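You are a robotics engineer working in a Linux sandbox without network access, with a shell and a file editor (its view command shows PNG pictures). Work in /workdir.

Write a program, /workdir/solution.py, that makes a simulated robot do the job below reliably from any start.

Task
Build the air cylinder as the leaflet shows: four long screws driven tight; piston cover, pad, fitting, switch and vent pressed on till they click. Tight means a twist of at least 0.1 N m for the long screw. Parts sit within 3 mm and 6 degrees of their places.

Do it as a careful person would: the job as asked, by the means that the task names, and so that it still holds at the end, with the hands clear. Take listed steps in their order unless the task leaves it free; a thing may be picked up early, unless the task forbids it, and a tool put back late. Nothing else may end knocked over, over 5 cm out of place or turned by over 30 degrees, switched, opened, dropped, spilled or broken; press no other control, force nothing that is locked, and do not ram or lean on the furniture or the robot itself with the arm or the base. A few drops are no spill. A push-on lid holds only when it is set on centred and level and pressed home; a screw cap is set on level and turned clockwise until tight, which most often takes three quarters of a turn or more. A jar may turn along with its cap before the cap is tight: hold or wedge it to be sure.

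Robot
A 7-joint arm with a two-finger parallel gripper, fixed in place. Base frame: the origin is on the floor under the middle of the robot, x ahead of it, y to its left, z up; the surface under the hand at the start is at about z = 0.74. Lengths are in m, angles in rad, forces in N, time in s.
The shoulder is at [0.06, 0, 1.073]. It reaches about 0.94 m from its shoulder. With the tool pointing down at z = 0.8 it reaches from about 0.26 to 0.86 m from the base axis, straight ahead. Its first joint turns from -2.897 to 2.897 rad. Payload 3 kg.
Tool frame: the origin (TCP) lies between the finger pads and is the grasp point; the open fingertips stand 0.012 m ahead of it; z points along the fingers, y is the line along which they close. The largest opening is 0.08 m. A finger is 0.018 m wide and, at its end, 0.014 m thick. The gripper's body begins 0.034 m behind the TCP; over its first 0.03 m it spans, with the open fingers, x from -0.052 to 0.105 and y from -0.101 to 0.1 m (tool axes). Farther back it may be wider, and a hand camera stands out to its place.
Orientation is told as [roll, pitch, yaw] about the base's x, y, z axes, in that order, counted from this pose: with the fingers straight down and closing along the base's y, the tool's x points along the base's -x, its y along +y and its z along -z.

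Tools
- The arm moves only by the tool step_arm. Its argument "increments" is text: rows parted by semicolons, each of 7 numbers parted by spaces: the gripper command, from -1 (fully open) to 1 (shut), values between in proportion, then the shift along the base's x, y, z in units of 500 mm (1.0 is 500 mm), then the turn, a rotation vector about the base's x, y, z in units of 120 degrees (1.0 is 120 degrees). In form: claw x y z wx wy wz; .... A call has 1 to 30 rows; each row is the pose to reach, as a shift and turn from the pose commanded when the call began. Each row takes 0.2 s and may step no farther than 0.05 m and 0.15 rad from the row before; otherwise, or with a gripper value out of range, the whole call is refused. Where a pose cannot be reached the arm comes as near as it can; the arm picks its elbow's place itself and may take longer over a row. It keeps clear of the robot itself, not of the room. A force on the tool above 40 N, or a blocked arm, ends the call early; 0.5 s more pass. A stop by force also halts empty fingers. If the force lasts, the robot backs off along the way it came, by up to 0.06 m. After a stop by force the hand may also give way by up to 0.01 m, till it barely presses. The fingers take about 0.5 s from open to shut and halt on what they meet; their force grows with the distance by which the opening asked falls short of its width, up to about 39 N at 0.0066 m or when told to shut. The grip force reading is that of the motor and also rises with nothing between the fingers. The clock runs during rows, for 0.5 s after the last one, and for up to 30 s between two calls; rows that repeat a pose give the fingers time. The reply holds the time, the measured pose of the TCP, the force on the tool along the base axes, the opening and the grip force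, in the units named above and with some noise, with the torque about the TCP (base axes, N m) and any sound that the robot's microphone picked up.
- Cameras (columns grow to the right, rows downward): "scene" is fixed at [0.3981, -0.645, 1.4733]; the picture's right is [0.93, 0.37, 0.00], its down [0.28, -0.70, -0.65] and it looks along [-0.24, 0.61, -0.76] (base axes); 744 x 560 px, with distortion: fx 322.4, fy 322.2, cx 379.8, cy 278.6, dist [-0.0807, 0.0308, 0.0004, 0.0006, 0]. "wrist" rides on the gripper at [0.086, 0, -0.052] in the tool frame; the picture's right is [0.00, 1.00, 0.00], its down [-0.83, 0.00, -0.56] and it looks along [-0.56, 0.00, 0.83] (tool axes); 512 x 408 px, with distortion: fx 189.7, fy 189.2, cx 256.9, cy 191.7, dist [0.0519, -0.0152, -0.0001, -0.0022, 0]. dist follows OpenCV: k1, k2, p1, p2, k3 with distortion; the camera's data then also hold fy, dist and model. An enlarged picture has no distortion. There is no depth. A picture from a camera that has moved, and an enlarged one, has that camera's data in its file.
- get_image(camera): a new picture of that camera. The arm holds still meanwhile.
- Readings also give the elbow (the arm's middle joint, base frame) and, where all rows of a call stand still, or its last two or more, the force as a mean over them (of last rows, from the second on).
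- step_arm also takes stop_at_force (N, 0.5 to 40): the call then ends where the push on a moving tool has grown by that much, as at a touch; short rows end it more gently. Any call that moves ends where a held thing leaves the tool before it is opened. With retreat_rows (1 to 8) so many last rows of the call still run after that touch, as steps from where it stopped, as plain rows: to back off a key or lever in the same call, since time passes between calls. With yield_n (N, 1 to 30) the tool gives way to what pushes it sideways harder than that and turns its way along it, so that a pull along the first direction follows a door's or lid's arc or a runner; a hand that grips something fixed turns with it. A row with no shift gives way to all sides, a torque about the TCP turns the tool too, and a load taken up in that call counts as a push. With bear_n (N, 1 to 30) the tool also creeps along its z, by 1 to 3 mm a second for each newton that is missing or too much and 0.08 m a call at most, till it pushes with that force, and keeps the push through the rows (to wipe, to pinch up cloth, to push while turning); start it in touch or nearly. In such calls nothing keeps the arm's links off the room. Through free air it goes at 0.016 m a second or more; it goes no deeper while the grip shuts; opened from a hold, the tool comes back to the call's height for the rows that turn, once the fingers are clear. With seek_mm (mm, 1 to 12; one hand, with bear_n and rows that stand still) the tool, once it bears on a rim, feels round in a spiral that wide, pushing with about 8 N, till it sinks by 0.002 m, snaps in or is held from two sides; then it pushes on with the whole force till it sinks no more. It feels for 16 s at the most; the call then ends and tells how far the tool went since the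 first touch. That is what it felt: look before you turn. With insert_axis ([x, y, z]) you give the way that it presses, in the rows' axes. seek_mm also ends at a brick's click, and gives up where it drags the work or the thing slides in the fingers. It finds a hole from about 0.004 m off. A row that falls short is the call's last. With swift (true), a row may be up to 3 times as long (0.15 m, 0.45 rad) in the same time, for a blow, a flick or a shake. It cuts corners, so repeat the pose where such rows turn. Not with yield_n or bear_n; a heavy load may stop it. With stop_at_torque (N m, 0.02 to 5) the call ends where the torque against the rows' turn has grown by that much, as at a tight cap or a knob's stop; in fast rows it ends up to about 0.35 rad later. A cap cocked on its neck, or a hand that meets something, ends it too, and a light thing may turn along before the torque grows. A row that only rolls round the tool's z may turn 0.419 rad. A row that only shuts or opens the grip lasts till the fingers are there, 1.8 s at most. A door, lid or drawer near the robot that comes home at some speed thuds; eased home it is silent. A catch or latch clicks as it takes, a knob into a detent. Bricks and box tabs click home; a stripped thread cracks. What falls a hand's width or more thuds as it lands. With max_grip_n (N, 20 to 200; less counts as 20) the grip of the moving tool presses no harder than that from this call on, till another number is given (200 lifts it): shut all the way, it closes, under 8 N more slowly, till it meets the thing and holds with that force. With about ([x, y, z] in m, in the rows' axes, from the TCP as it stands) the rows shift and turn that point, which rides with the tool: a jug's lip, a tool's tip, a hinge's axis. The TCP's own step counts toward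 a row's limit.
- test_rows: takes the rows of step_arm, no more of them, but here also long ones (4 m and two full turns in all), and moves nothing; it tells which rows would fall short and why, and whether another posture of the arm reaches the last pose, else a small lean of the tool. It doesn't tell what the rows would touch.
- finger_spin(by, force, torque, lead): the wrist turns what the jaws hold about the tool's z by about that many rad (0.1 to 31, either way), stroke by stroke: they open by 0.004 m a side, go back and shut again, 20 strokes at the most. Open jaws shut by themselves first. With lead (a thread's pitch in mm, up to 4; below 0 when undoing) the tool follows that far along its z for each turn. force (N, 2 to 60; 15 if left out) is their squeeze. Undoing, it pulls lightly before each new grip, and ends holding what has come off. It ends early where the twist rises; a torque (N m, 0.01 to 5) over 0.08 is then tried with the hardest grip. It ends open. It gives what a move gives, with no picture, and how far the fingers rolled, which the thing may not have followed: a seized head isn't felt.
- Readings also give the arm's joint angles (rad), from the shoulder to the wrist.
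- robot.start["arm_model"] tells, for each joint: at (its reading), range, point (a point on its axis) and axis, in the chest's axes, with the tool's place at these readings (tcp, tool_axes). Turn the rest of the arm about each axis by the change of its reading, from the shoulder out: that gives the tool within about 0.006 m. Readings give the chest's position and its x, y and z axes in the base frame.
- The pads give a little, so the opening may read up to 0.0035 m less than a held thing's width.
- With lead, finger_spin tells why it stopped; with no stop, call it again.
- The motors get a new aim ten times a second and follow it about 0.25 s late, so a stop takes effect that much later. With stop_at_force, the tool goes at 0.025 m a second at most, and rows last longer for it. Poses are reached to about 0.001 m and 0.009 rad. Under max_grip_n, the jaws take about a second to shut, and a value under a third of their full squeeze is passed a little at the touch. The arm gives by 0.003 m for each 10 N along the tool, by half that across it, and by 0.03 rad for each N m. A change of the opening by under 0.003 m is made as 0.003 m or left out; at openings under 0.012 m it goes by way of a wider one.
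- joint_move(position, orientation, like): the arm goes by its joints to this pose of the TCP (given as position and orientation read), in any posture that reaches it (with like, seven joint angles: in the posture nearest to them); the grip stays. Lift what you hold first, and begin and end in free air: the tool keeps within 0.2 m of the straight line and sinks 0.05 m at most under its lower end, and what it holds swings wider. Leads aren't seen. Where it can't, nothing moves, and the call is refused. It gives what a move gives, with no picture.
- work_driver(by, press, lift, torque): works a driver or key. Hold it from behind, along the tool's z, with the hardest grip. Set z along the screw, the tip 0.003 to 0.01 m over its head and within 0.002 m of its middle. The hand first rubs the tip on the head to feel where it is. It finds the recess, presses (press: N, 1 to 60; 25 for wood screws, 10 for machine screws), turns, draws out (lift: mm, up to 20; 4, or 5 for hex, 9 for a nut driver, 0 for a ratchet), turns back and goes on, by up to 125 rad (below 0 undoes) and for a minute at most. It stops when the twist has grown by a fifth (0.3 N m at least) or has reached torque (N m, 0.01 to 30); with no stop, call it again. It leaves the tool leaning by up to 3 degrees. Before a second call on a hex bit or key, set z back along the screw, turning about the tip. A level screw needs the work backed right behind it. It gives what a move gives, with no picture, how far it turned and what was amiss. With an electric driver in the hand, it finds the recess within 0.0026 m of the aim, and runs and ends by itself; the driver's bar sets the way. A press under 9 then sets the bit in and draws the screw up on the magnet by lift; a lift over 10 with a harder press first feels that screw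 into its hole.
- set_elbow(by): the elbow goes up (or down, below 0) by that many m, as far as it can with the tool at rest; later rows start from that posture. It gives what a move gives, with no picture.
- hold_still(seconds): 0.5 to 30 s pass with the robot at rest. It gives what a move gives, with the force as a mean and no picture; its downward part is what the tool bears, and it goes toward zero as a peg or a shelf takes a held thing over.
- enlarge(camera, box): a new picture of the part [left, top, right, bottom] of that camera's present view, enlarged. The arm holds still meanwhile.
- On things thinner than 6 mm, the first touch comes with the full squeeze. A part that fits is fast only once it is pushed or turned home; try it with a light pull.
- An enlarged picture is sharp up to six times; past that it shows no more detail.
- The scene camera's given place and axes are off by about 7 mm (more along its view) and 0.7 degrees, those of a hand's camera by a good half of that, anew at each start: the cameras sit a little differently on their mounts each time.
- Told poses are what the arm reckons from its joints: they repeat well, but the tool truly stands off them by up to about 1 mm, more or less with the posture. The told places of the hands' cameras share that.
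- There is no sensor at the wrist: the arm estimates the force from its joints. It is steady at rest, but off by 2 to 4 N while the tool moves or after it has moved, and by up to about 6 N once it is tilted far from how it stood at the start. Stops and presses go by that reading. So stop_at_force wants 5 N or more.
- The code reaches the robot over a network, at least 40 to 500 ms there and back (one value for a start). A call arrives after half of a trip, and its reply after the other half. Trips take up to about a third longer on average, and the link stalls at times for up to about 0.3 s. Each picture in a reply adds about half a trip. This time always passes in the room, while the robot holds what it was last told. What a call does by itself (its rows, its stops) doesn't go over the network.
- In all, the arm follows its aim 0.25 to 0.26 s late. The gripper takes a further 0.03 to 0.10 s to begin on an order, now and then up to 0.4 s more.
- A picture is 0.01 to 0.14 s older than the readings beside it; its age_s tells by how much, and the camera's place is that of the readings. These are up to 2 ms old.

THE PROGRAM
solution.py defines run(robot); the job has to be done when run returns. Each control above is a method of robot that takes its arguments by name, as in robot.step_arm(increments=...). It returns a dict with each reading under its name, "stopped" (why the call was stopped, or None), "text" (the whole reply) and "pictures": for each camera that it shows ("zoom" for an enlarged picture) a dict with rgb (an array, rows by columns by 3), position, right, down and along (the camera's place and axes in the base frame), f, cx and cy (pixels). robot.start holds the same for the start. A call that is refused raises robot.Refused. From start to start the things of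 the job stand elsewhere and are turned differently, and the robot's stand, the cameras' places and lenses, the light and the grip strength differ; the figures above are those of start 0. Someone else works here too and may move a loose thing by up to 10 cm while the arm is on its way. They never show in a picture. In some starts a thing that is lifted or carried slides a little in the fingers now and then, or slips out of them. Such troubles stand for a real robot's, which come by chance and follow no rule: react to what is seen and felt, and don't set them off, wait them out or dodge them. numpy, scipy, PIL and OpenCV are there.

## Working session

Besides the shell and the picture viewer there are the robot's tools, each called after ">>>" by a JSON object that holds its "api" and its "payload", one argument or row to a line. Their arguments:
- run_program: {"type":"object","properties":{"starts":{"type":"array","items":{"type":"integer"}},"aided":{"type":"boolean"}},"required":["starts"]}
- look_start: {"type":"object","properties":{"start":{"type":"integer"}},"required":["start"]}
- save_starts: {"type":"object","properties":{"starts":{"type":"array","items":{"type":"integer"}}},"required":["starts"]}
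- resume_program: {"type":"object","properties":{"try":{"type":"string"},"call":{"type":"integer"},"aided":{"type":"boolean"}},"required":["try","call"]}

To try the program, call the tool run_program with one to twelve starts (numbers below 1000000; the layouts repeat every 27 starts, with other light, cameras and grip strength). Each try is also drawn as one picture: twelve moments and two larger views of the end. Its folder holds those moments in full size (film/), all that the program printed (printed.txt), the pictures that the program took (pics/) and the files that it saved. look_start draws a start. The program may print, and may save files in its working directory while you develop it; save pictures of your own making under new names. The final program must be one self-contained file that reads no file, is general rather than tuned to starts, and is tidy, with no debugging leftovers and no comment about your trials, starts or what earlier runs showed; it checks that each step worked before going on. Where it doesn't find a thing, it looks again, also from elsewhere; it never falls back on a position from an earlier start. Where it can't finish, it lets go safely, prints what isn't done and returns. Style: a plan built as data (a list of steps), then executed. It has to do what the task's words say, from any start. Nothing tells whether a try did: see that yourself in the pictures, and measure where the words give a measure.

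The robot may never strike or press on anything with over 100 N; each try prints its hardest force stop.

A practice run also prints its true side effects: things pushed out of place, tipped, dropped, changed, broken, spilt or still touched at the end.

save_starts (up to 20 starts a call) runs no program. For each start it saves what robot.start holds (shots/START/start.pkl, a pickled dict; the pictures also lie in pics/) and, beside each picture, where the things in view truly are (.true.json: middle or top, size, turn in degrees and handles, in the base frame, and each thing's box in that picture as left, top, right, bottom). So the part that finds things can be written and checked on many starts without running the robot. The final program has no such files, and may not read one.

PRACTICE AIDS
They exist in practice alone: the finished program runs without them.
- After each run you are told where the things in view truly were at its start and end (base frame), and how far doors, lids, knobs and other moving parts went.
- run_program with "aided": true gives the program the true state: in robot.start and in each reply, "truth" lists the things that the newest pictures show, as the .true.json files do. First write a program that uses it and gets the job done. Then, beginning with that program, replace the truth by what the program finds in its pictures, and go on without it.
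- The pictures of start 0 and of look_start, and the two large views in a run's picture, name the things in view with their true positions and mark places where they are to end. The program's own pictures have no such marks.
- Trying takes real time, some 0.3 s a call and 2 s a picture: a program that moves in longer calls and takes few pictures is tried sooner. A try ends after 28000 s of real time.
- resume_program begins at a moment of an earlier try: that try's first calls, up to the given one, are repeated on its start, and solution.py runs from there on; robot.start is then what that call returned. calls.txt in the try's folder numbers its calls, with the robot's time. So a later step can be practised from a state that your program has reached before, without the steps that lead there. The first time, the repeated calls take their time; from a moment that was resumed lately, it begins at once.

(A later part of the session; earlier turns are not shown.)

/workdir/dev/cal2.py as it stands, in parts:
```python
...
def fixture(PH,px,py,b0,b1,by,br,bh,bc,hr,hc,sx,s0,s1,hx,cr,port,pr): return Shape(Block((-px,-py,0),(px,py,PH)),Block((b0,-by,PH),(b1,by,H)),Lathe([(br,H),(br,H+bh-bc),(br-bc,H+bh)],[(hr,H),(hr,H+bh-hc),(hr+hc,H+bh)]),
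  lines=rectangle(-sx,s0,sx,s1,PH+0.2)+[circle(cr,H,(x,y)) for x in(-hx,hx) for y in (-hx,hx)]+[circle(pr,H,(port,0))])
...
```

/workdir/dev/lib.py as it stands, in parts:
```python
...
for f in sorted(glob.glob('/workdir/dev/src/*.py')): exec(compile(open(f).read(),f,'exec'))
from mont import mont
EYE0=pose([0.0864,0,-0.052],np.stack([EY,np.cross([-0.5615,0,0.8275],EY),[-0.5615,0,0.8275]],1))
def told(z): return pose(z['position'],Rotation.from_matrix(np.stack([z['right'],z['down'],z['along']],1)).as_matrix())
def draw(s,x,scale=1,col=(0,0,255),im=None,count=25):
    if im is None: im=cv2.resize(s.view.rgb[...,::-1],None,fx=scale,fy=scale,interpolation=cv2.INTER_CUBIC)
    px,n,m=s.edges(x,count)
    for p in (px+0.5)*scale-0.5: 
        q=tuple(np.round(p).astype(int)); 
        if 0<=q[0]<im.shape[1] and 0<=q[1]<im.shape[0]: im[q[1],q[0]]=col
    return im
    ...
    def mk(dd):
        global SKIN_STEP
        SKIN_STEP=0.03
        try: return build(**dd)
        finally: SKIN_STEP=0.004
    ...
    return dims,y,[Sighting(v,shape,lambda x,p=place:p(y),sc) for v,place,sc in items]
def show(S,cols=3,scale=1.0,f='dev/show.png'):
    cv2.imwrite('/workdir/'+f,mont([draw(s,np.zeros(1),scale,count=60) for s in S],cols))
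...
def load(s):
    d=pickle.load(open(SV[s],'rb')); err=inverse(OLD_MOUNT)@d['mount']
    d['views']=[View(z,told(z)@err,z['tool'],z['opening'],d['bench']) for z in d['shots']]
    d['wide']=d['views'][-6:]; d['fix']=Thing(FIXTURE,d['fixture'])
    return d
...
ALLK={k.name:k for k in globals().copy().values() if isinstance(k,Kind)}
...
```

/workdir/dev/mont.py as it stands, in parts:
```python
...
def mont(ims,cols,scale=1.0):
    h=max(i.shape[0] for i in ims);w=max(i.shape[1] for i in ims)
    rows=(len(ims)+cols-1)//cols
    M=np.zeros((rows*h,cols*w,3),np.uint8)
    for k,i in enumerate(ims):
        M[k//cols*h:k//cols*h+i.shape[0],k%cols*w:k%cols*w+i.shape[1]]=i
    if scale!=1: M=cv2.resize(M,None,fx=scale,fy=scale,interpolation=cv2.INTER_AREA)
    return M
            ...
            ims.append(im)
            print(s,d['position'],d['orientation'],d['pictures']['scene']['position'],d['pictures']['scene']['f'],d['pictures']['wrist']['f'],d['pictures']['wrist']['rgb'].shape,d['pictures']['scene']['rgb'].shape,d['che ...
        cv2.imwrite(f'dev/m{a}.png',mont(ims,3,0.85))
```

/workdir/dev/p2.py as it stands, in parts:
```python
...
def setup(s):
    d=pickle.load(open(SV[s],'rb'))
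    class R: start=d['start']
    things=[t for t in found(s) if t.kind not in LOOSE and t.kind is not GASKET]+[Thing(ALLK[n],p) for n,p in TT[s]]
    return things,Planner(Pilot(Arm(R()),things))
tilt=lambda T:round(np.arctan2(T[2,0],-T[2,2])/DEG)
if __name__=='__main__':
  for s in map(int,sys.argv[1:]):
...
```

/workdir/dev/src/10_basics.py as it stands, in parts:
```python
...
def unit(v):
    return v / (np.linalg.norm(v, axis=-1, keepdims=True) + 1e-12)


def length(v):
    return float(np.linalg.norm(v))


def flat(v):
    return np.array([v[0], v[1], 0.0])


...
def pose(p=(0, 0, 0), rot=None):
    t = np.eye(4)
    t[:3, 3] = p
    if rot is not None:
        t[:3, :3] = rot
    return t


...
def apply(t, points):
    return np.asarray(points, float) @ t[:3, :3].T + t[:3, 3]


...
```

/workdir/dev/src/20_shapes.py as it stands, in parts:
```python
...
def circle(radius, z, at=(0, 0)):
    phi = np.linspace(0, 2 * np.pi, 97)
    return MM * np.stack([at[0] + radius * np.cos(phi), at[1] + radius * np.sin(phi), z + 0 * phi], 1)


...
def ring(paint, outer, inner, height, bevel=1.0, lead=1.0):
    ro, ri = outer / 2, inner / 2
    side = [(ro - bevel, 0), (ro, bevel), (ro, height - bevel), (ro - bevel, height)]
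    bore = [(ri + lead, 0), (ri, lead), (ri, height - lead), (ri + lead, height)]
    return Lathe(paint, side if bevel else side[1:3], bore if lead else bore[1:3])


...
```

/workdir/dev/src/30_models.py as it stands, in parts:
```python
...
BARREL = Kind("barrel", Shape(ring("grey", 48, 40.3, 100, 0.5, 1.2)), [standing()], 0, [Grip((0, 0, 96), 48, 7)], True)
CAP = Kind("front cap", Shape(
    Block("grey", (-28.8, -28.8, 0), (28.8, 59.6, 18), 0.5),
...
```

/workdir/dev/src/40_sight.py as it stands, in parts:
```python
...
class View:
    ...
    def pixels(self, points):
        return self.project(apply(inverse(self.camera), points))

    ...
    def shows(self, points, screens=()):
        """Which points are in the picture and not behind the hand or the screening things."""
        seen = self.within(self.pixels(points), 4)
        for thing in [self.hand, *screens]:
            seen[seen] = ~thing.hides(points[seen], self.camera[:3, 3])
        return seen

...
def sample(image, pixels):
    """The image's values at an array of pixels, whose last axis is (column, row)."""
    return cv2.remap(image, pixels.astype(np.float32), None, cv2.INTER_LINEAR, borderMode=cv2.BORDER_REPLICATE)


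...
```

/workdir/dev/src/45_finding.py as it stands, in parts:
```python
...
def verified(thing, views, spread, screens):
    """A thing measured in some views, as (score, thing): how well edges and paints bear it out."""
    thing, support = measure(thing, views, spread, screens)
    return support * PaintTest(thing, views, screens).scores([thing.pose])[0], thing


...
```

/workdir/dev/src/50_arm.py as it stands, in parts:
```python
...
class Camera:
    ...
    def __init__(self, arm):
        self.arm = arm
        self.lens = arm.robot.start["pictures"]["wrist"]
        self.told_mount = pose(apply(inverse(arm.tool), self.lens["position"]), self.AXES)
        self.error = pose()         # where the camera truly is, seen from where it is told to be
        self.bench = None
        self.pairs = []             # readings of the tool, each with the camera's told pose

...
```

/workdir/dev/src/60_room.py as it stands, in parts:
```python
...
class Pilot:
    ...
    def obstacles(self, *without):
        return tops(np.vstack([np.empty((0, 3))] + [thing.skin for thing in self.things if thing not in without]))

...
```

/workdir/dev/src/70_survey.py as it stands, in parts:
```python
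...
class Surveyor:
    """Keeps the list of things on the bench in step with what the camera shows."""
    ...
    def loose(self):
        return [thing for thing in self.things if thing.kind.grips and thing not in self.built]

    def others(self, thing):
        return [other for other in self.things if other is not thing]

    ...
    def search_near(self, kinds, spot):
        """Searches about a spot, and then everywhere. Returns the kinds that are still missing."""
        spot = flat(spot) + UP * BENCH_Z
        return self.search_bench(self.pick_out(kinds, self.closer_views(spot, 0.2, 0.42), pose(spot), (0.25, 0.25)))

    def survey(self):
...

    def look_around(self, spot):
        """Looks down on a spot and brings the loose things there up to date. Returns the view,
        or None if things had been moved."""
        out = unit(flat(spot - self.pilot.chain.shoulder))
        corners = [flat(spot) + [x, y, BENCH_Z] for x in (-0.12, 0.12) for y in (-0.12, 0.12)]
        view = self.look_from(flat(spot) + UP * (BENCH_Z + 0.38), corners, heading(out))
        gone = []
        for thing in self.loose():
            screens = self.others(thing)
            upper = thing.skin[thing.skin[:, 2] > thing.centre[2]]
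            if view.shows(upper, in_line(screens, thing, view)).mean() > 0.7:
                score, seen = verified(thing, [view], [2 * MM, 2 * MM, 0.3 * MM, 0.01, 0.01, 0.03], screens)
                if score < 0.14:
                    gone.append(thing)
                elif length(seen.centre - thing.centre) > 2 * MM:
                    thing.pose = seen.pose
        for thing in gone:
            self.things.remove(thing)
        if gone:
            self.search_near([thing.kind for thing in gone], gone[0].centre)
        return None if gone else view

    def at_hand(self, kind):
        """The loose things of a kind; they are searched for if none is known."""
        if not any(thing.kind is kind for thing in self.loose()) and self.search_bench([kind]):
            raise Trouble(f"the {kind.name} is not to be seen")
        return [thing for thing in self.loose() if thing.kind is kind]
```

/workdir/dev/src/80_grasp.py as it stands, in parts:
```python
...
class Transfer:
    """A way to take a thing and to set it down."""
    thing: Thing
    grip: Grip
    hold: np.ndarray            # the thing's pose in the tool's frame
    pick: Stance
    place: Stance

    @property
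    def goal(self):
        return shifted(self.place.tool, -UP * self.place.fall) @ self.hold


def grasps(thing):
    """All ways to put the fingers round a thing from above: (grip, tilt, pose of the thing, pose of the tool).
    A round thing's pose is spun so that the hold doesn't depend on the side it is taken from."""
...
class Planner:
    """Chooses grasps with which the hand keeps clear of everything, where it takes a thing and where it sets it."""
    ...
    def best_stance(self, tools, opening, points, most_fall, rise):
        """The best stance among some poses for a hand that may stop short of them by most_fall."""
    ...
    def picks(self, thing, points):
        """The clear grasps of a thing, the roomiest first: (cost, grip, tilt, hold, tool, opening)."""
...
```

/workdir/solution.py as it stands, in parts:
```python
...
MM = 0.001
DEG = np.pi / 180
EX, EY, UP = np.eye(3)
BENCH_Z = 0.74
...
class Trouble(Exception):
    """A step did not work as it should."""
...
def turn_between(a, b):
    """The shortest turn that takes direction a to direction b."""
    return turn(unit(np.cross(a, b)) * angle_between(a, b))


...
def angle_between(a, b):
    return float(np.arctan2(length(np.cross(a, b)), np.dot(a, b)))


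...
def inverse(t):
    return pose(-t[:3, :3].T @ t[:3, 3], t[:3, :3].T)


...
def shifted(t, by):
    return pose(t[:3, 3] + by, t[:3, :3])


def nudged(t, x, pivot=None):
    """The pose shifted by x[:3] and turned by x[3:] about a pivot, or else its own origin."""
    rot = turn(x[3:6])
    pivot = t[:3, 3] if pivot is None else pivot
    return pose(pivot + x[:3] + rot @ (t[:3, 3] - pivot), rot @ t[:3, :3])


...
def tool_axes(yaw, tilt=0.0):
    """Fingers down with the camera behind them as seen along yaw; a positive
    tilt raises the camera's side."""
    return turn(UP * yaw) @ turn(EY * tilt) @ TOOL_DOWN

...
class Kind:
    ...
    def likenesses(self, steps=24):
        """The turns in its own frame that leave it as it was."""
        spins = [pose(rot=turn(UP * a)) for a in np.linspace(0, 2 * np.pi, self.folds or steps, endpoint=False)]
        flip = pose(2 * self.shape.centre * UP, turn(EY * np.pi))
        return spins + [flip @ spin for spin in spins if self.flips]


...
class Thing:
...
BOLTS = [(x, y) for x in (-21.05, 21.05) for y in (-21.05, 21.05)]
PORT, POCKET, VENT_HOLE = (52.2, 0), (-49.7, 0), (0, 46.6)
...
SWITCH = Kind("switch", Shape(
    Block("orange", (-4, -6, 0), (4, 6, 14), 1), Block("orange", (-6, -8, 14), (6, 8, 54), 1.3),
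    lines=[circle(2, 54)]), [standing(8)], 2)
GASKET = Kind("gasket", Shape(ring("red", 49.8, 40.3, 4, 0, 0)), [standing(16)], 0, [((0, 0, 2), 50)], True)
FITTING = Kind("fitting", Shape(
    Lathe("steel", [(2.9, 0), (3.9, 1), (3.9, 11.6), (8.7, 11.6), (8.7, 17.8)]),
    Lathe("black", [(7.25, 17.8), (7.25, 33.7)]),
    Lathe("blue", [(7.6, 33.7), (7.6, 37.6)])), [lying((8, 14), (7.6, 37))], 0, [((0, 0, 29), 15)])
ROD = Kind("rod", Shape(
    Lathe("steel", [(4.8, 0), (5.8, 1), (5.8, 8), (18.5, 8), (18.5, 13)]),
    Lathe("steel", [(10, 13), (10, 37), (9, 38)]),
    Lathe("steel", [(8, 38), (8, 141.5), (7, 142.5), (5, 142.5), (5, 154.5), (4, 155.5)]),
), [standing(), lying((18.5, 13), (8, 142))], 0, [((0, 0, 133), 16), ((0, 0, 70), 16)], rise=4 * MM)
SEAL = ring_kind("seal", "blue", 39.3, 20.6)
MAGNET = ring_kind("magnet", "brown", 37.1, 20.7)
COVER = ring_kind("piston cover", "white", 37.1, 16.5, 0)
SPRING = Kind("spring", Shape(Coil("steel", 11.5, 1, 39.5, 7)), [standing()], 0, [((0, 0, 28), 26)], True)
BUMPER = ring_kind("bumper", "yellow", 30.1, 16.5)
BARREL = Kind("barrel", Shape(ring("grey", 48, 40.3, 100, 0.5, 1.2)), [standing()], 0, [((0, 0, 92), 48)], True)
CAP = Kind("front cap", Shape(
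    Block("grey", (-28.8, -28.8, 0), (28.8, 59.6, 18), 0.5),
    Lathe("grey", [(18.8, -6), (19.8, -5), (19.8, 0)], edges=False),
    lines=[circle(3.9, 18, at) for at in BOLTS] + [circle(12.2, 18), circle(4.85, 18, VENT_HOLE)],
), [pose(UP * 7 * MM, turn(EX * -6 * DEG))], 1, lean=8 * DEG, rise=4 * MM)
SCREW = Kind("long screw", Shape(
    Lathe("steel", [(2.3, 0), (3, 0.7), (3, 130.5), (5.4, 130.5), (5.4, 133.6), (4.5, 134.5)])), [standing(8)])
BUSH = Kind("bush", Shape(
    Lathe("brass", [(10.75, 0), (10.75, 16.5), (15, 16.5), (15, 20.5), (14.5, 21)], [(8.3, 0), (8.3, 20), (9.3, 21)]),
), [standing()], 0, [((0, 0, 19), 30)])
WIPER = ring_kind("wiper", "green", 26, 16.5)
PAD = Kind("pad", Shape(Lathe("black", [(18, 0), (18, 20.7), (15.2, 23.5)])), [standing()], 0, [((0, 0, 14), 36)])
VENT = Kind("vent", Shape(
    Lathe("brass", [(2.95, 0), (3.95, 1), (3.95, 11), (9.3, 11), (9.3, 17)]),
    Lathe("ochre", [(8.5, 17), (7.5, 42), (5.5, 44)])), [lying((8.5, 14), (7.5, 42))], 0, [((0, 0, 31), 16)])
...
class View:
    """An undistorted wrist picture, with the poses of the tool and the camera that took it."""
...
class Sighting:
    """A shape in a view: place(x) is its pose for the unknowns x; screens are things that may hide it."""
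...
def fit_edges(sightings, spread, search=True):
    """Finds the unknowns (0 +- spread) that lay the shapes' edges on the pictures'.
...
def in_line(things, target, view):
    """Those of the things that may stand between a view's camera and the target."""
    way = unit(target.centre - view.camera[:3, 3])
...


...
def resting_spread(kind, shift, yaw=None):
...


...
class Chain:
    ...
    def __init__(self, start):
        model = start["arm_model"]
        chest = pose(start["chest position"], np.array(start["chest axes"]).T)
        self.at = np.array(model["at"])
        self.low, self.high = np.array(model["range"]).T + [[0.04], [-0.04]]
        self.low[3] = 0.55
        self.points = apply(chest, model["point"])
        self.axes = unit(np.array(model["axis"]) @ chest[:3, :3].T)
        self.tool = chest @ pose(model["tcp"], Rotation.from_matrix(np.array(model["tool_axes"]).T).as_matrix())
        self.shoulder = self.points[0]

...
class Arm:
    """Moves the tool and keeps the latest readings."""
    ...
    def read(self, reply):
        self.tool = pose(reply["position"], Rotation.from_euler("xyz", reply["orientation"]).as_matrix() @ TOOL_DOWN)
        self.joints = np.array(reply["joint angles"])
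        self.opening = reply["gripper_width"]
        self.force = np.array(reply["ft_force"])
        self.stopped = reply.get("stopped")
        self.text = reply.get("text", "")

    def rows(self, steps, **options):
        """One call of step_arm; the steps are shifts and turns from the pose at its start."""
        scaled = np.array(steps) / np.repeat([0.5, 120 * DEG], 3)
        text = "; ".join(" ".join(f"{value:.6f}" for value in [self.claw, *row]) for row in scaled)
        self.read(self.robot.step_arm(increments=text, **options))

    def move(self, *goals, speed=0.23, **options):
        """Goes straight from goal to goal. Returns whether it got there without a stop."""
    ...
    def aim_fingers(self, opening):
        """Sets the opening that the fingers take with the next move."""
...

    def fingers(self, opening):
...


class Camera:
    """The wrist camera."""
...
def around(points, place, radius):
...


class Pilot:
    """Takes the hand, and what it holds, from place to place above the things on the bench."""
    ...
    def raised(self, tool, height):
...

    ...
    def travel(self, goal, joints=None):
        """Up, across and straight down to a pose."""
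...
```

```bash
cd /workdir; export OMP_NUM_THREADS=1 OPENBLAS_NUM_THREADS=1; cat > dev/p3.py <<'EOF'
from p2 import *
def crop(s,name,idx=0,R=0.15,N=330):
    d=load(s); things,pl=setup(s); F=things[0]
    c=[t for t in things if t.kind.name==name]
    t=min(c,key=lambda t:len(pl.picks(t,pl.pilot.obstacles(t)))) if len(c)>1 else c[0]
    v=max(d['wide'],key=lambda v:v.shows(t.skin,[o for o in things if o is not t]).mean()-length(flat(v.camera[:3,3]-t.centre)))
    out=unit(flat(t.centre-pl.chain.shoulder)); fr=pose(flat(t.centre)+UP*(BENCH_Z+.008),F.pose[:3,:3])
    g=np.linspace(-R,R,N); P=apply(fr,np.dstack([*np.meshgrid(g,-g),np.zeros((N,N))]))
    im=sample(np.ascontiguousarray(v.rgb[...,::-1]),v.pixels(P)); im=cv2.convertScaleAbs(im,alpha=1.3)
    o=fr[:3,:3].T@-out; cv2.line(im,(N//2,N//2)+np.int32([o[0]*N*.35,-o[1]*N*.35]),(N//2,N//2)+np.int32([o[0]*N*.5,-o[1]*N*.5]),(0,255,0),2)
    cv2.circle(im,(N//2,N//2),36,(0,0,255),1)
    cv2.putText(im,'%d %s r%.2f'%(s,name,length(flat(t.centre-pl.chain.shoulder))),(4,16),0,.5,(0,255,255),1)
    return im
if __name__=='__main__':
    cases=[(0,'vent'),(2,'vent'),(3,'vent'),(7,'vent'),(11,'vent'),(12,'vent'),(17,'vent'),(22,'vent'),(6,'fitting'),(22,'fitting'),(24,'fitting'),(3,'front cap'),(7,'front cap'),(24,'front cap'),(4,'seal'),(9,'seal'),(3,'rod'),(26,'rod'),(5,'pad'),(10,'pad')]
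    cv2.imwrite('dev/show.png',mont([crop(*c) for c in cases],5))
EOF
python3 dev/p3.py
```

```text
(no output)
```

View /workdir/dev/show.png

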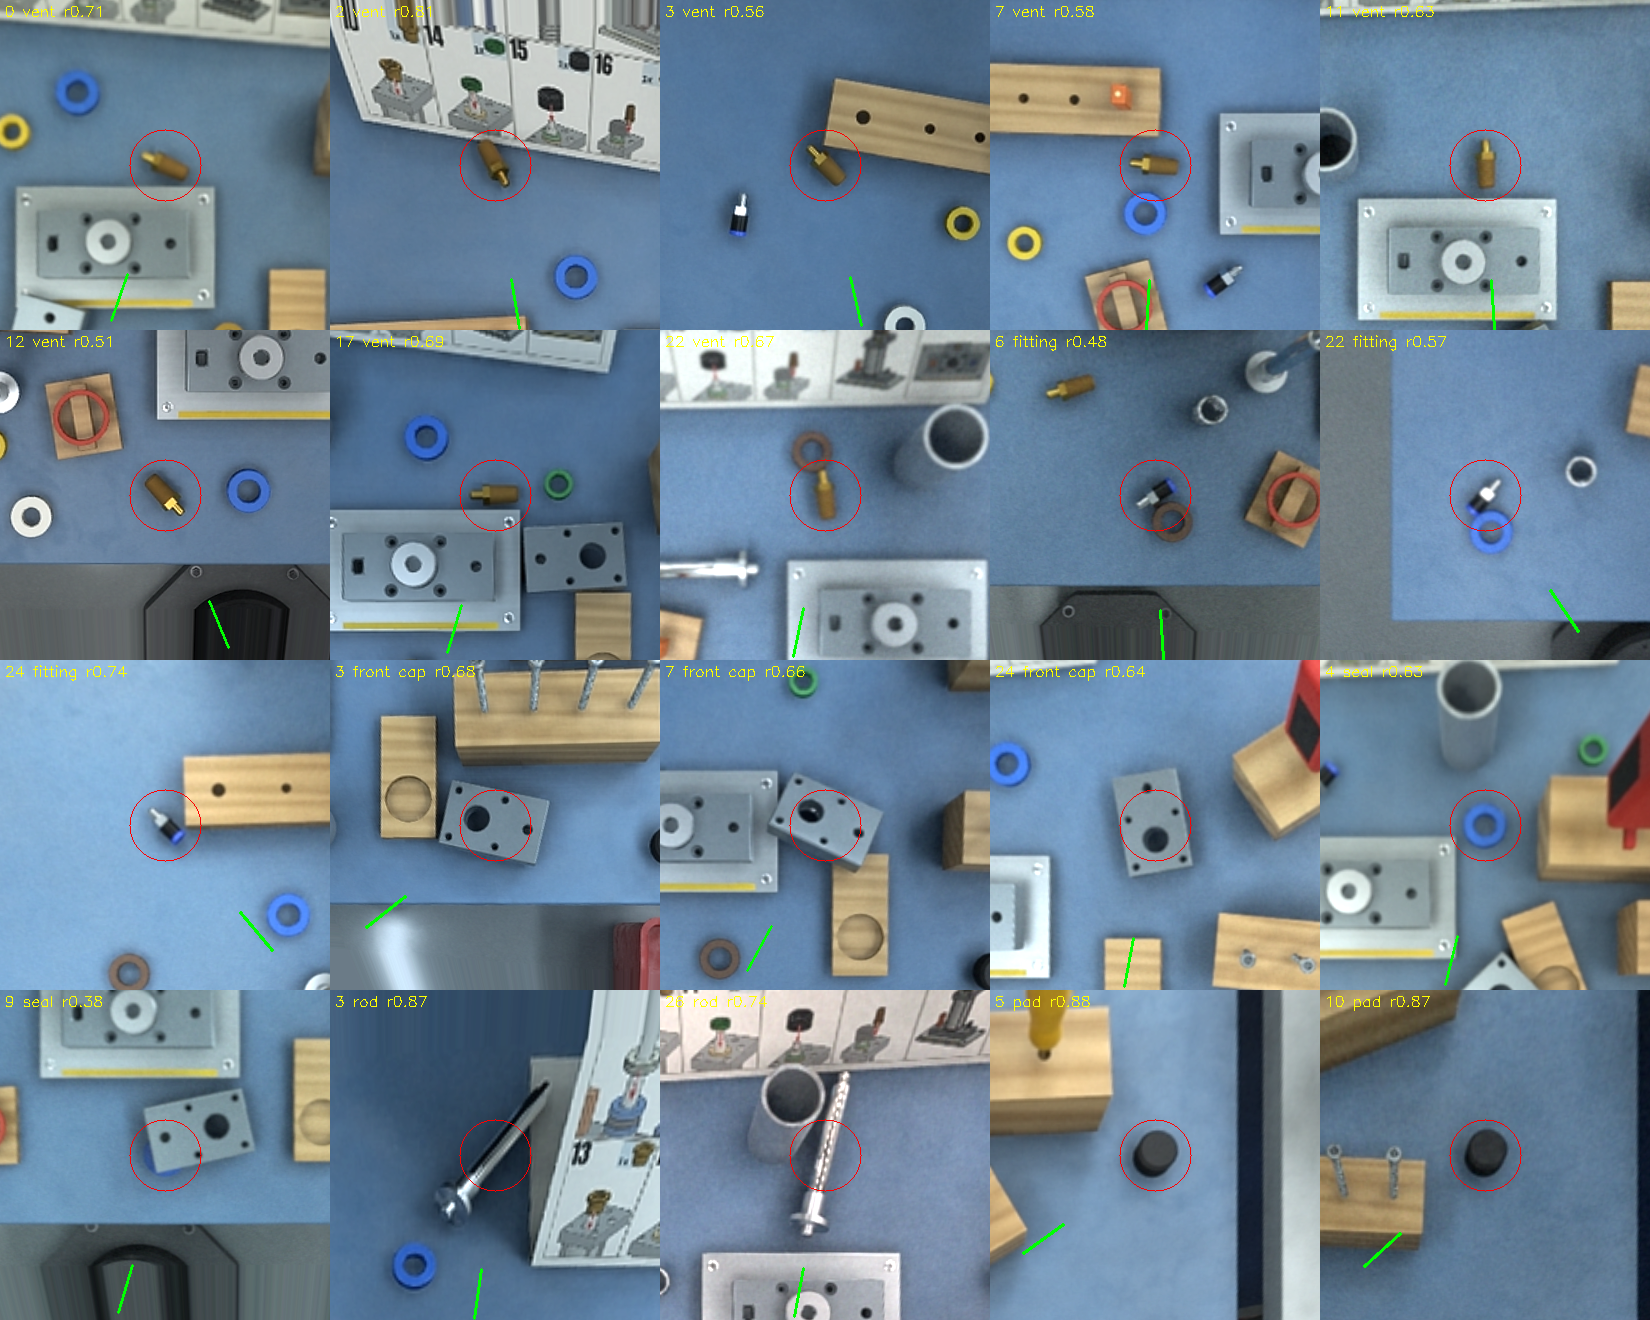

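```bash
cd /workdir
cat dev/e3.py | head -60; sed -n 1,30p runs/017_start*/calls.txt | cut -c1-220 | head -30; ls runs | tail -20
```

```text
import pickle
def run(robot):
    shots=[]; truth={}; real=robot.enlarge
    class R:
        start=robot.start; Refused=robot.Refused
        def __getattr__(s,n): return getattr(robot,n)
        def enlarge(s,**k):
            r=real(**k); shots.append(dict(r['pictures']['zoom'],tool=arm.tool,opening=arm.opening,q=arm.joints))
            T=r.get('truth') or []
            for t in (T['things'] if isinstance(T,dict) else T): truth[(t['name'],tuple(np.round(t['centre'],2)))]=t
            return r
    arm=Arm(R()); cam=Camera(arm); sv=Surveyor(Pilot(arm,[]),cam)
    try: wide=sv.calibrate()
    finally: pickle.dump(dict(shots=shots,truth=list(truth.values()),mount=cam.mount,bench=cam.bench,fixture=sv.fixture and sv.fixture.pose,start={k:v for k,v in robot.start.items() if k!='pictures'}),open('sv.pkl','wb'))
    print(len(shots),len(sv.sightings),np.round((cam.mount-cam.TOLD_MOUNT)[:3,3]*1000,1),np.round(sv.fixture.pose[:3,3],4),np.round(np.mean(cam.offsets,0)*1000,1))
1 2.9 s joint_move
2 3.0 s enlarge
3 5.8 s joint_move
4 5.8 s enlarge
5 9.6 s joint_move
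6 9.7 s enlarge
7 12.2 s joint_move
8 12.3 s enlarge
9 14.7 s joint_move
10 14.8 s enlarge
11 17.7 s joint_move
12 17.8 s enlarge
13 20.0 s joint_move
14 20.1 s enlarge
15 22.1 s joint_move
16 22.2 s enlarge
17 24.2 s joint_move
18 24.3 s enlarge
19 26.4 s joint_move
20 26.6 s enlarge
21 28.4 s joint_move
22 28.5 s enlarge
1 2.5 s joint_move
2 2.6 s enlarge
3 5.5 s joint_move
4 5.7 s enlarge
5 8.7 s joint_move
6 8.8 s enlarge
7 12.1 s joint_move
8 12.2 s enlarge
015_start1
015_start10
015_start11
015_start12
015_start2
015_start3
015_start4
015_start5
015_start6
015_start8
015_start9
016_start1
017_start1
017_start13
017_start14
017_start17
017_start20
017_start22
017_start24
017_start26
```

```bash
cd /workdir; cat > dev/src/90_skills.py <<'EOF'
# ---------------------------------------------------------------- handling the parts

class Moved(Trouble):
    """Things are not where they were when the move was planned."""


class Hand:
    """Takes things, carries them and sets them down, by what the camera shows."""

    def __init__(self, surveyor):
        self.surveyor, self.pilot, self.camera = surveyor, surveyor.pilot, surveyor.camera
        self.arm, self.things = self.pilot.arm, surveyor.things

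    def look(self, points, margin=10 * MM):
        view = self.camera.look(points, margin)
        self.arm.tool = view.tool
        return view

    def lower(self, goal, speed=0.025, force=8):
        """Goes to a pose unless it meets something. Returns by how much it stays above it."""
        self.arm.move(goal, speed=speed, stop_at_force=force)
        return self.arm.tool[2, 3] - goal[2, 3]

    def rise(self, height, speed=0.23):
        self.arm.move(shifted(self.arm.tool, UP * height), speed=speed)

    def take(self, transfer):
        thing, pick, arm = transfer.thing, transfer.pick, self.arm
        arm.aim_fingers(pick.opening)
        self.pilot.travel(self.pilot.raised(pick.tool, Pilot.CRUISE), pick.joints)
        above = self.look(thing.skin, 0.08)
        if not self.surveyor.confirm(above):
            raise Moved(f"things near the {thing.kind.name} were moved")
        grasp = inverse(transfer.hold)
        arm.move(shifted(transfer.spun(thing) @ grasp, UP * 0.04))
        close = self.look(thing.skin)
        spread = np.maximum(resting_spread(thing.kind, 1.5 * MM), 1.5 * MM)
        score, seen = verified(thing, [above, close], spread, self.surveyor.others(thing))
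        NOTE("take", thing.kind.name, score=score, shift=(seen.centre - thing.centre) / MM, tilt=angle_between(seen.pose[:3, 2], thing.pose[:3, 2]) / DEG, view=close, things=[seen])
        if score < 0.14:
            self.surveyor.find_again([thing])
            raise Moved(f"the {thing.kind.name} was moved")
        thing.pose = seen.pose
        tool = transfer.spun(thing) @ grasp
        arm.move(shifted(tool, UP * 0.022), speed=0.1)
        short = self.lower(tool)
        if short > 2.5 * MM:
            self.rise(0.05)
            raise Trouble(f"the fingers met something beside the {thing.kind.name}")
        arm.fingers(0.0)
        NOTE("grip", short=short / MM, opening=arm.opening / MM, width=transfer.grip.width)
        self.things.remove(thing)
        self.pilot.load = Thing(thing.kind, transfer.hold)
        self.rise(0.05, speed=0.08)
        NOTE("lifted", opening=arm.opening / MM, force=arm.force)

    def aim(self, goal, work):
        """Measures the load in the fingers and the work under it in one picture. Returns the
        pose of the tool that brings the load to its goal."""
        load, arm = self.pilot.load, self.arm
        held = Thing(load.kind, arm.tool @ load.pose)
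        target = apply(goal, load.kind.shape.skin)
        view = self.look(np.vstack([held.skin, target[target[:, 2] > held.skin[:, 2].min() - 0.05]]), 15 * MM)
        centre = apply(load.pose, load.kind.shape.centre)
        grip = np.array([0, 0, 3 * MM])
        x, support = fit_edges([Sighting(view, load.kind.shape, lambda x: view.tool @ nudged(load.pose, x, grip), work)],
                               [1.5 * MM, 0.7 * MM, 1.2 * MM, 0.015, 0.05, 0.015])
        load.pose = nudged(load.pose, x, grip)
        held = Thing(load.kind, view.tool @ load.pose)
        shift, borne = fit_edges([Sighting(view, thing.kind.shape, lambda x, t=thing: shifted(t.pose, x),
                                           in_line([held] + [other for other in work if other is not thing], thing, view))
                                  for thing in work], [MM, MM, MM])
        NOTE("aim", support=support, x=np.r_[x[:3] / MM, x[3:] / DEG], shift=shift / MM, borne=borne, view=view,
             things=[held] + [Thing(t.kind, shifted(t.pose, shift)) for t in work])
        goal = shifted(goal, shift)
        if not load.kind.folds:
            goal = pose(goal[:3, 3], turn_between(held.pose[:3, 2], goal[:3, 2]) @ held.pose[:3, :3])
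        return goal @ inverse(load.pose)

    def hover_lift(self, kind, goal, work):
        """How far above its goal a thing is clear of the work."""
        thing = Thing(kind, goal)
        skin = thing.skin
        points = np.vstack([other.skin for other in work])
        reach = np.linalg.norm(skin[:, :2] - goal[:2, 3], axis=1).max()
        return around(points, goal[:3, 3], reach + 2 * MM)[:, 2].max() + 7 * MM - skin[:, 2].min()

    def set_down(self, transfer, looks=()):
        arm, work, kind = self.arm, self.surveyor.built, transfer.thing.kind
        goal, fall = transfer.goal, transfer.place.fall
        hover = max(fall, self.hover_lift(kind, goal, work))
        self.pilot.travel(shifted(transfer.place.tool, UP * (hover - fall + 10 * MM)), transfer.place.joints)
        for lift in [hover, *looks]:
            arm.move(shifted(arm.tool, UP * (lift + (goal @ inverse(self.pilot.load.pose))[2, 3] - arm.tool[2, 3])), speed=0.06)
            for _ in range(3):
                tool = self.aim(goal, work)
                error = apply(tool @ self.pilot.load.pose, [0, 0, 0]) - apply(arm.tool @ self.pilot.load.pose, [0, 0, 0])
                lean = angle_between((tool @ self.pilot.load.pose)[:3, 2], (arm.tool @ self.pilot.load.pose)[:3, 2])
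                NOTE("error", error=error / MM, lean=lean / DEG)
                if length(error[:2]) < 0.3 * MM and lean < 0.5 * DEG:
                    break
                arm.move(shifted(tool, UP * lift), speed=0.05)
        short = self.lower(shifted(tool, UP * fall), 0.015)
        NOTE("lowered", short=short / MM, fall=fall / MM, force=arm.force)
        arm.fingers(transfer.place.opening)
        self.pilot.load = None
        thing = Thing(kind, goal)
        self.things.append(thing)
        work.append(thing)
        self.rise(hover - fall + 0.03, speed=0.1)
        return thing
EOF
cat > dev/src/95_plan.py <<'EOF'

# ---------------------------------------------------------------- the plan

@dataclass
class Put:
    """Set a part in its seat; in mm, in the fixture's frame."""
    kind: Kind
    height: float
    at: tuple = (0, 0)
    most_fall: float = 0        # how far it may slide down by itself
    looks: tuple = ()           # heights over the seat at which to aim again

    def __str__(self):
        return f"put the {self.kind.name} in its place"


@dataclass
class Press:
    """Press the part that was put last till it clicks."""
    kind: Kind

    def __str__(self):
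        return f"press the {self.kind.name} home"


PLAN = [
    Put(GASKET, 34, most_fall=4),
    Put(FITTING, 22.4, PORT, most_fall=7), Press(FITTING),
    Put(SWITCH, 20, POCKET, most_fall=5), Press(SWITCH),
    Put(ROD, 36),
    Put(SEAL, 49, most_fall=120),
    Put(MAGNET, 57, most_fall=120),
    Put(SEAL, 65, most_fall=120),
    Put(COVER, 74, most_fall=120), Press(COVER),
    Put(SPRING, 82, most_fall=120),
    Put(BUMPER, 122, most_fall=120),
    Put(BARREL, 38, most_fall=25, looks=(50,)),
    Put(CAP, 138, most_fall=4),
    *[Put(SCREW, 34, at, most_fall=20) for at in BOLTS],
    Put(BUSH, 139.5, most_fall=10),
    Put(WIPER, 160.5, most_fall=10),
    Put(PAD, 178.5, most_fall=5), Press(PAD),
    Put(VENT, 145, VENT_HOLE, most_fall=5), Press(VENT),
]


class Job:
    def __init__(self, robot):
        self.arm = Arm(robot)
        self.camera = Camera(self.arm)
        self.pilot = Pilot(self.arm, [])
        self.surveyor = Surveyor(self.pilot, self.camera)
        self.planner = Planner(self.pilot)
        self.hand = Hand(self.surveyor)

    def put(self, step):
        seat = self.surveyor.fixture.pose @ pose(np.r_[step.at, step.height] * MM)
        goals = [seat @ likeness for likeness in step.kind.likenesses()]
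        transfers = [self.planner.transfer(thing, goals, step.most_fall * MM) for thing in self.surveyor.at_hand(step.kind)]
        transfer = min(filter(None, transfers), key=lambda t: t.pick.cost + t.place.cost)
        NOTE("plan", step.kind.name, cost=(transfer.pick.cost, transfer.place.cost), fall=transfer.place.fall / MM,
             tilt=[np.arctan2(T[2, 0], -T[2, 2]) / DEG for T in (transfer.pick.tool, transfer.place.tool)])
        self.hand.take(transfer)
        thing = self.hand.set_down(transfer, [look * MM for look in step.looks])
        self.check(thing)

    def check(self, thing):
        view = self.hand.look(thing.skin, 0.03)
        score, seen = verified(thing, [view], [0.4 * MM, 0.4 * MM, 3 * MM, 0.02, 0.02, 0.02], self.surveyor.others(thing))
        NOTE("check", thing.kind.name, score=score, at=apply(inverse(self.surveyor.fixture.pose), seen.pose[:3, 3]) / MM,
             lean=angle_between(seen.pose[:3, 2], UP) / DEG, view=view, things=[seen])
        if score > 0.14:
            thing.pose = seen.pose

    def press(self, step):
        thing = self.surveyor.built[-1]
        top = thing.centre * [1, 1, 0] + UP * thing.skin[:, 2].max()
        opening = 20 * MM if thing.kind is COVER else 0.0
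        tools = []
        for yaw in np.arange(0, 360, 15) * DEG:
            for tilt in np.array([-70, -62, 78, 85] if thing.kind is COVER else [0]) * DEG:
                rot = tool_axes(yaw, tilt)
                touch = np.array([-9 * np.sign(tilt), 0, 12]) * MM
                tools.append(pose(top - rot @ touch, rot))
        points = self.pilot.obstacles(thing)
        stance = self.planner.best_stance(tools, opening, points[(points[:, 2] > top[2]) | (np.linalg.norm(points[:, :2] - top[:2], axis=1) > 0.026)], 0.0, 0.12)
        NOTE("press plan", cost=stance.cost, tilt=np.arctan2(stance.tool[2, 0], -stance.tool[2, 2]) / DEG)
        self.arm.aim_fingers(opening)
        self.pilot.travel(shifted(stance.tool, UP * (0.13 if thing.kind is COVER else 0.03)), stance.joints)
        view = self.hand.look(thing.skin, 0.03)
        score, seen = verified(thing, [view], [MM, MM, MM, 0.005, 0.005, 0.005], self.surveyor.others(thing))
        tool = shifted(stance.tool, seen.centre - thing.centre)
        NOTE("press aim", score=score, shift=(seen.centre - thing.centre) / MM, view=view, things=[seen])
        self.arm.move(shifted(tool, UP * 4 * MM), speed=0.08)
        for k in range(10):
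            self.arm.move(shifted(self.arm.tool, -UP * 3 * MM), speed=0.008, stop_at_force=34)
            NOTE("pressing", dz=(self.arm.tool[2, 3] - tool[2, 3]) / MM, force=self.arm.force, stopped=self.arm.stopped, text=self.arm.text[-150:])
            if self.arm.force[2] > 28 or self.arm.stopped or "click" in self.arm.text:
                break
        self.hand.rise(0.05, 0.1)
        self.check(thing)

    def do(self, step):
        for _ in range(3):
            try:
                return {Put: self.put, Press: self.press}[type(step)](step)
            except Moved as moved:
                print(moved)
EOF
python3 - <<'EOF'
import re
p='/workdir/dev/src/70_survey.py'; s=open(p).read()
a=s.index('    def look_around(self, spot):'); b=s.index('    def at_hand(self, kind):')
s=s[:a]+'''    def confirm(self, view):
        """Brings the loose things in a view up to date. Returns whether they were all in their places."""
        gone = []
        for thing in self.loose():
            screens = self.others(thing)
            upper = thing.skin[thing.skin[:, 2] > thing.centre[2]]
            if view.shows(upper, in_line(screens, thing, view)).mean() > 0.7:
                score, seen = verified(thing, [view], [2 * MM, 2 * MM, 0.3 * MM, 0.01, 0.01, 0.03], screens)
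                NOTE("  confirm", thing.kind.name, score=score, shift=(seen.centre - thing.centre) / MM, quiet=True)
                if score < 0.14:
                    gone.append(thing)
                elif length(seen.centre - thing.centre) > 2 * MM:
                    thing.pose = seen.pose
        if gone:
            self.find_again(gone)
        return not gone

    def find_again(self, things):
        for thing in things:
            self.things.remove(thing)
        self.search_near([thing.kind for thing in things], things[0].centre)

'''+s[b:]
open(p,'w').write(s)
p='/workdir/dev/src/80_grasp.py'; s=open(p).read()
s=s.replace('''    place: Stance

    @property''','''    place: Stance

    def __post_init__(self):
        self.spin = inverse(self.thing.pose) @ self.pick.tool @ self.hold

    def spun(self, thing):
        return thing.pose @ self.spin

    @property''')
open(p,'w').write(s)
EOF
cat > dev/h.py <<'EOF'


# ---------------------------------------------------------------- DEV HARNESS
import pickle, os, json, time, traceback
CFG = json.load(open('/workdir/dev/cfg.json'))
KINDS = {k.name: k for k in list(globals().values()) if isinstance(k, Kind)}
LOG = []; PICS = [0]; CLOCK = [0.0]; CALLS = [0]
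def fmt(v):
    if isinstance(v, str) or v is None: return str(v)
    a = np.asarray(v, float)
    return '%.2f' % a if a.ndim == 0 else '[' + ' '.join('%.2f' % x for x in a.ravel()) + ']'
def log(s):
    with open('log.txt', 'a') as f: f.write('%6.1f %s\n' % (CLOCK[0], s))
def NOTE(*a, view=None, things=(), quiet=False, **k):
    tag = ''
    if view is not None:
        PICS[0] += 1; tag = ' #%d' % PICS[0]
        pickle.dump(dict(rgb=view.rgb, f=view.f, c=view.centre + 0.5, camera=view.camera, tool=view.tool, hand=view.hand.kind.shape.solids[0].centre, bench=view.bench,
                         opening=JOB[0].arm.opening, things=[(t.kind.name, t.pose) for t in things], all=[(t.kind.name, t.pose) for t in JOB[0].pilot.things], tag=' '.join(map(str, a))), open('v%03d.pkl' % PICS[0], 'wb'))
    log(' '.join(map(str, a)) + ' ' + ' '.join(f'{n}={fmt(v)}' for n, v in k.items()) + tag)
JOB = [None]
class Tap:
    def __init__(s, robot, start): s.robot, s.start, s.Refused, s.last = robot, start, robot.Refused, robot.start
    def __getattr__(s, n):
        f = getattr(s.robot, n)
        def call(**k):
            try: r = f(**k)
            except s.Refused as e:
                log(f'   REFUSED {n}: {e}'); raise
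            CLOCK[0] = r.get('clock', CLOCK[0]); CALLS[0] += 1
            if 'position' in r: s.last = r
            extra = [x for x in r if x not in ('clock', 'position', 'orientation', 'ft_force', 'moment', 'gripper_width', 'grip_force', 'joint angles', 'elbow', 'chest position', 'chest axes', 'stopped', 'text', 'pictures', 'truth')]
            if r.get('stopped') or (extra and n != 'enlarge'): log(f'   {n}: stopped={r.get("stopped")} ' + ' '.join(f'{x}={r[x]}' for x in extra))
            with open('replies.txt', 'a') as g: g.write(f'--- {CALLS[0]} {n} ' + ' '.join(f'{a}={b}' for a, b in k.items() if a != 'increments') + '\n' + r.get('text', '') + '\n')
            return r
        return call
def save_state(job, name, index):
    sv, cam = job.surveyor, job.camera
    start = dict(job.arm.robot.start)
    pickle.dump(dict(start=start, index=index, calls=CALLS[0], things=[(t.kind.name, t.pose) for t in sv.things], built=[sv.things.index(t) for t in sv.built],
                     told_mount=cam.told_mount, error=cam.error, bench=cam.bench, offset=job.arm.offset, claw=job.arm.claw), open(f'state{index:02d}.pkl', 'wb'))
    log(f'== STATE {index} call {CALLS[0]}: {name}')
def load_state(robot, path):
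    d = pickle.load(open(path, 'rb')); job = Job(Tap(robot, d['start'])); sv, cam = job.surveyor, job.camera
    sv.things.extend(Thing(KINDS[n], p) for n, p in d['things']); sv.built.extend(sv.things[i] for i in d['built']); sv.fixture = sv.built[0]
    cam.told_mount, cam.error, cam.bench, job.arm.offset, job.arm.claw = d['told_mount'], d['error'], d['bench'], d['offset'], d['claw']
    CALLS[0] = d['calls']
    if 'position' in robot.start: job.arm.read(robot.start)
    else: job.arm.read(job.arm.robot.hold_still(seconds=0.5))
    return job, d['index']
def run(robot):
    t0 = time.time()
    try:
        if CFG.get('resume'):
            job, first = load_state(robot, CFG['resume']); JOB[0] = job
        else:
            job, first = Job(Tap(robot, robot.start)), 0; JOB[0] = job
            job.surveyor.survey()
            log('found: ' + ', '.join(t.kind.name for t in job.surveyor.things))
        if CFG.get('exec'): exec(open(CFG['exec']).read(), {**globals(), 'job': job})
        for index, step in list(enumerate(PLAN))[first:CFG.get('until', 99)]:
            save_state(job, step, index)
            job.do(step)
        save_state(job, 'end', max(first, min(len(PLAN), CFG.get('until', 99))))
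    except Exception:
        log(traceback.format_exc()); print('EXC', traceback.format_exc()[-300:])
    print('real %.0f s' % (time.time() - t0))
EOF
cat > dev/mk.sh <<'EOF'
#!/bin/sh
# usage: dev/mk.sh '{"resume":..., "until":..}'
cd /workdir; echo "${1:-{\}}" > dev/cfg.json; cat dev/src/*.py dev/h.py > solution.py; python3 -c "import ast;ast.parse(open('solution.py').read())"; cat dev/cfg.json
EOF
chmod +x dev/mk.sh; dev/mk.sh '{"until":7}'
cat > dev/v.py <<'EOF'
"""v.py RUN n n n ... -> montage of noted views with overlays"""
from lib import *
def loadv(run,n):
    d=pickle.load(open(glob.glob(f'/workdir/runs/{run}*/v{n:03d}.pkl')[0],'rb'))
    v=View(dict(rgb=d['rgb'],f=d['f'],cx=d['c'][0],cy=d['c'][1]),d['camera'],d['tool'],d['opening'],d['bench'])
    return v,[Thing(ALLK[k],p) for k,p in d['things']],[Thing(ALLK[k],p) for k,p in d['all']],d['tag']
def over(v,things,screens=(),scale=1):
    im=cv2.resize(v.rgb[...,::-1],None,fx=scale,fy=scale,interpolation=cv2.INTER_CUBIC)
    for i,t in enumerate(things): draw(Sighting(v,t.kind.shape,lambda x:t.pose,[o for o in [*things,*screens] if length(o.centre-t.centre)>.003 or o.kind is not t.kind]),np.zeros(1),scale,(0,0,255) if i==0 else (0,255,0),im,40)
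    return im
if __name__=='__main__':
    ims=[]
    for n in sys.argv[2:]:
        v,th,al,tag=loadv(sys.argv[1],int(n)); im=over(v,th,al); cv2.putText(im,f'{n} {tag}',(4,16),0,.5,(0,255,255),1); ims.append(im)
    cv2.imwrite('/workdir/dev/show.png',mont(ims,min(len(ims),3 if len(ims)!=4 else 2)))
EOF
cat dev/mont.py; grep -n "^def NOTE" dev/lib.py || sed -i 's/^from mont import mont/from mont import mont\ndef NOTE(*a,**k): pass/' dev/lib.py
```

```text
{"until":7}
import pickle,sys,numpy as np,cv2
def mont(ims,cols,scale=1.0):
    h=max(i.shape[0] for i in ims);w=max(i.shape[1] for i in ims)
    rows=(len(ims)+cols-1)//cols
    M=np.zeros((rows*h,cols*w,3),np.uint8)
    for k,i in enumerate(ims):
        M[k//cols*h:k//cols*h+i.shape[0],k%cols*w:k%cols*w+i.shape[1]]=i
    if scale!=1: M=cv2.resize(M,None,fx=scale,fy=scale,interpolation=cv2.INTER_AREA)
    return M
if __name__=='__main__':
    for a in range(0,14,6):
        ims=[]
        for s in range(a,min(a+6,14)):
            d=pickle.load(open(f'shots/{s}/start.pkl','rb'))
            im=d['pictures']['scene']['rgb'][...,::-1].copy()
            cv2.putText(im,str(s),(10,30),0,1,(0,255,255),2)
            ims.append(im)
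            print(s,d['position'],d['orientation'],d['pictures']['scene']['position'],d['pictures']['scene']['f'],d['pictures']['wrist']['f'],d['pictures']['wrist']['rgb'].shape,d['pictures']['scene']['rgb'].shape,d['chest position'],d['joint angles'])
        cv2.imwrite(f'dev/m{a}.png',mont(ims,3,0.85))
```

>>> {"api": "run_program", "payload": {
  "starts": [13]
}}

```text
start 13: the program ran to its end; ended at 215 s after 159 calls; force stops 0; side effects: none; picture: runs/018_start13/film.png
truly, at the start (base frame, m): piston rod middle [0.293, 0.468, 0.818], turned 32.0 degrees; piston seal middle [0.537, 0.091, 0.744], turned 116.0 degrees; magnet ring middle [0.207, 0.54, 0.744], turned 31.0 degrees; piston seal middle [0.385, 0.362, 0.744], turned 58.0 degrees; return spring middle [0.219, 0.468, 0.76], turned -128.0 degrees; bumper ring middle [0.254, 0.377, 0.744], turned 121.0 degrees; barrel gasket middle [0.395, 0.246, 0.758], turned -55.0 degrees; cylinder barrel middle [0.67, 0.311, 0.79], turned -172.0 degrees; front cap middle [0.477, 0.171, 0.752], turned -130.0 degrees; rod bush middle [0.774, 0.151, 0.751], turned -40.0 degrees; wiper ring middle [0.84, -0.138, 0.744], turned 92.0 degrees; piston cover middle [0.363, 0.65, 0.744], turned -148.0 degrees; stopper pad middle [0.867, -0.214, 0.751], turned 110.0 degrees; air fitting middle [0.32, 0.594, 0.748], turned -167.0 degrees; vent filter middle [0.344, 0.448, 0.748], turned -139.0 degrees; piston switch middle [0.489, 0.425, 0.775], turned -58.0 degrees
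truly, at the end (base frame, m): piston rod middle [0.576, 0.251, 0.852], turned -7.0 degrees; piston seal middle [0.537, 0.091, 0.744], turned 116.0 degrees; magnet ring middle [0.207, 0.54, 0.744], turned 31.0 degrees; piston seal middle [0.577, 0.251, 0.793], turned 168.0 degrees; return spring middle [0.219, 0.468, 0.76], turned -128.0 degrees; bumper ring middle [0.254, 0.377, 0.744], turned 121.0 degrees; barrel gasket middle [0.576, 0.251, 0.776], turned 16.0 degrees; cylinder barrel middle [0.67, 0.311, 0.79], turned -172.0 degrees; front cap middle [0.477, 0.171, 0.752], turned -130.0 degrees; rod bush middle [0.774, 0.151, 0.751], turned -40.0 degrees; wiper ring middle [0.84, -0.138, 0.744], turned 92.0 degrees; piston cover middle [0.363, 0.65, 0.744], turned -148.0 degrees; stopper pad middle [0.867, -0.214, 0.751], turned 110.0 degrees; air fitting middle [0.613, 0.214, 0.781], turned -136.0 degrees; vent filter middle [0.344, 0.448, 0.748], turned -139.0 degrees; piston switch middle [0.541, 0.286, 0.787], turned -45.0 degrees
real 331 s
```

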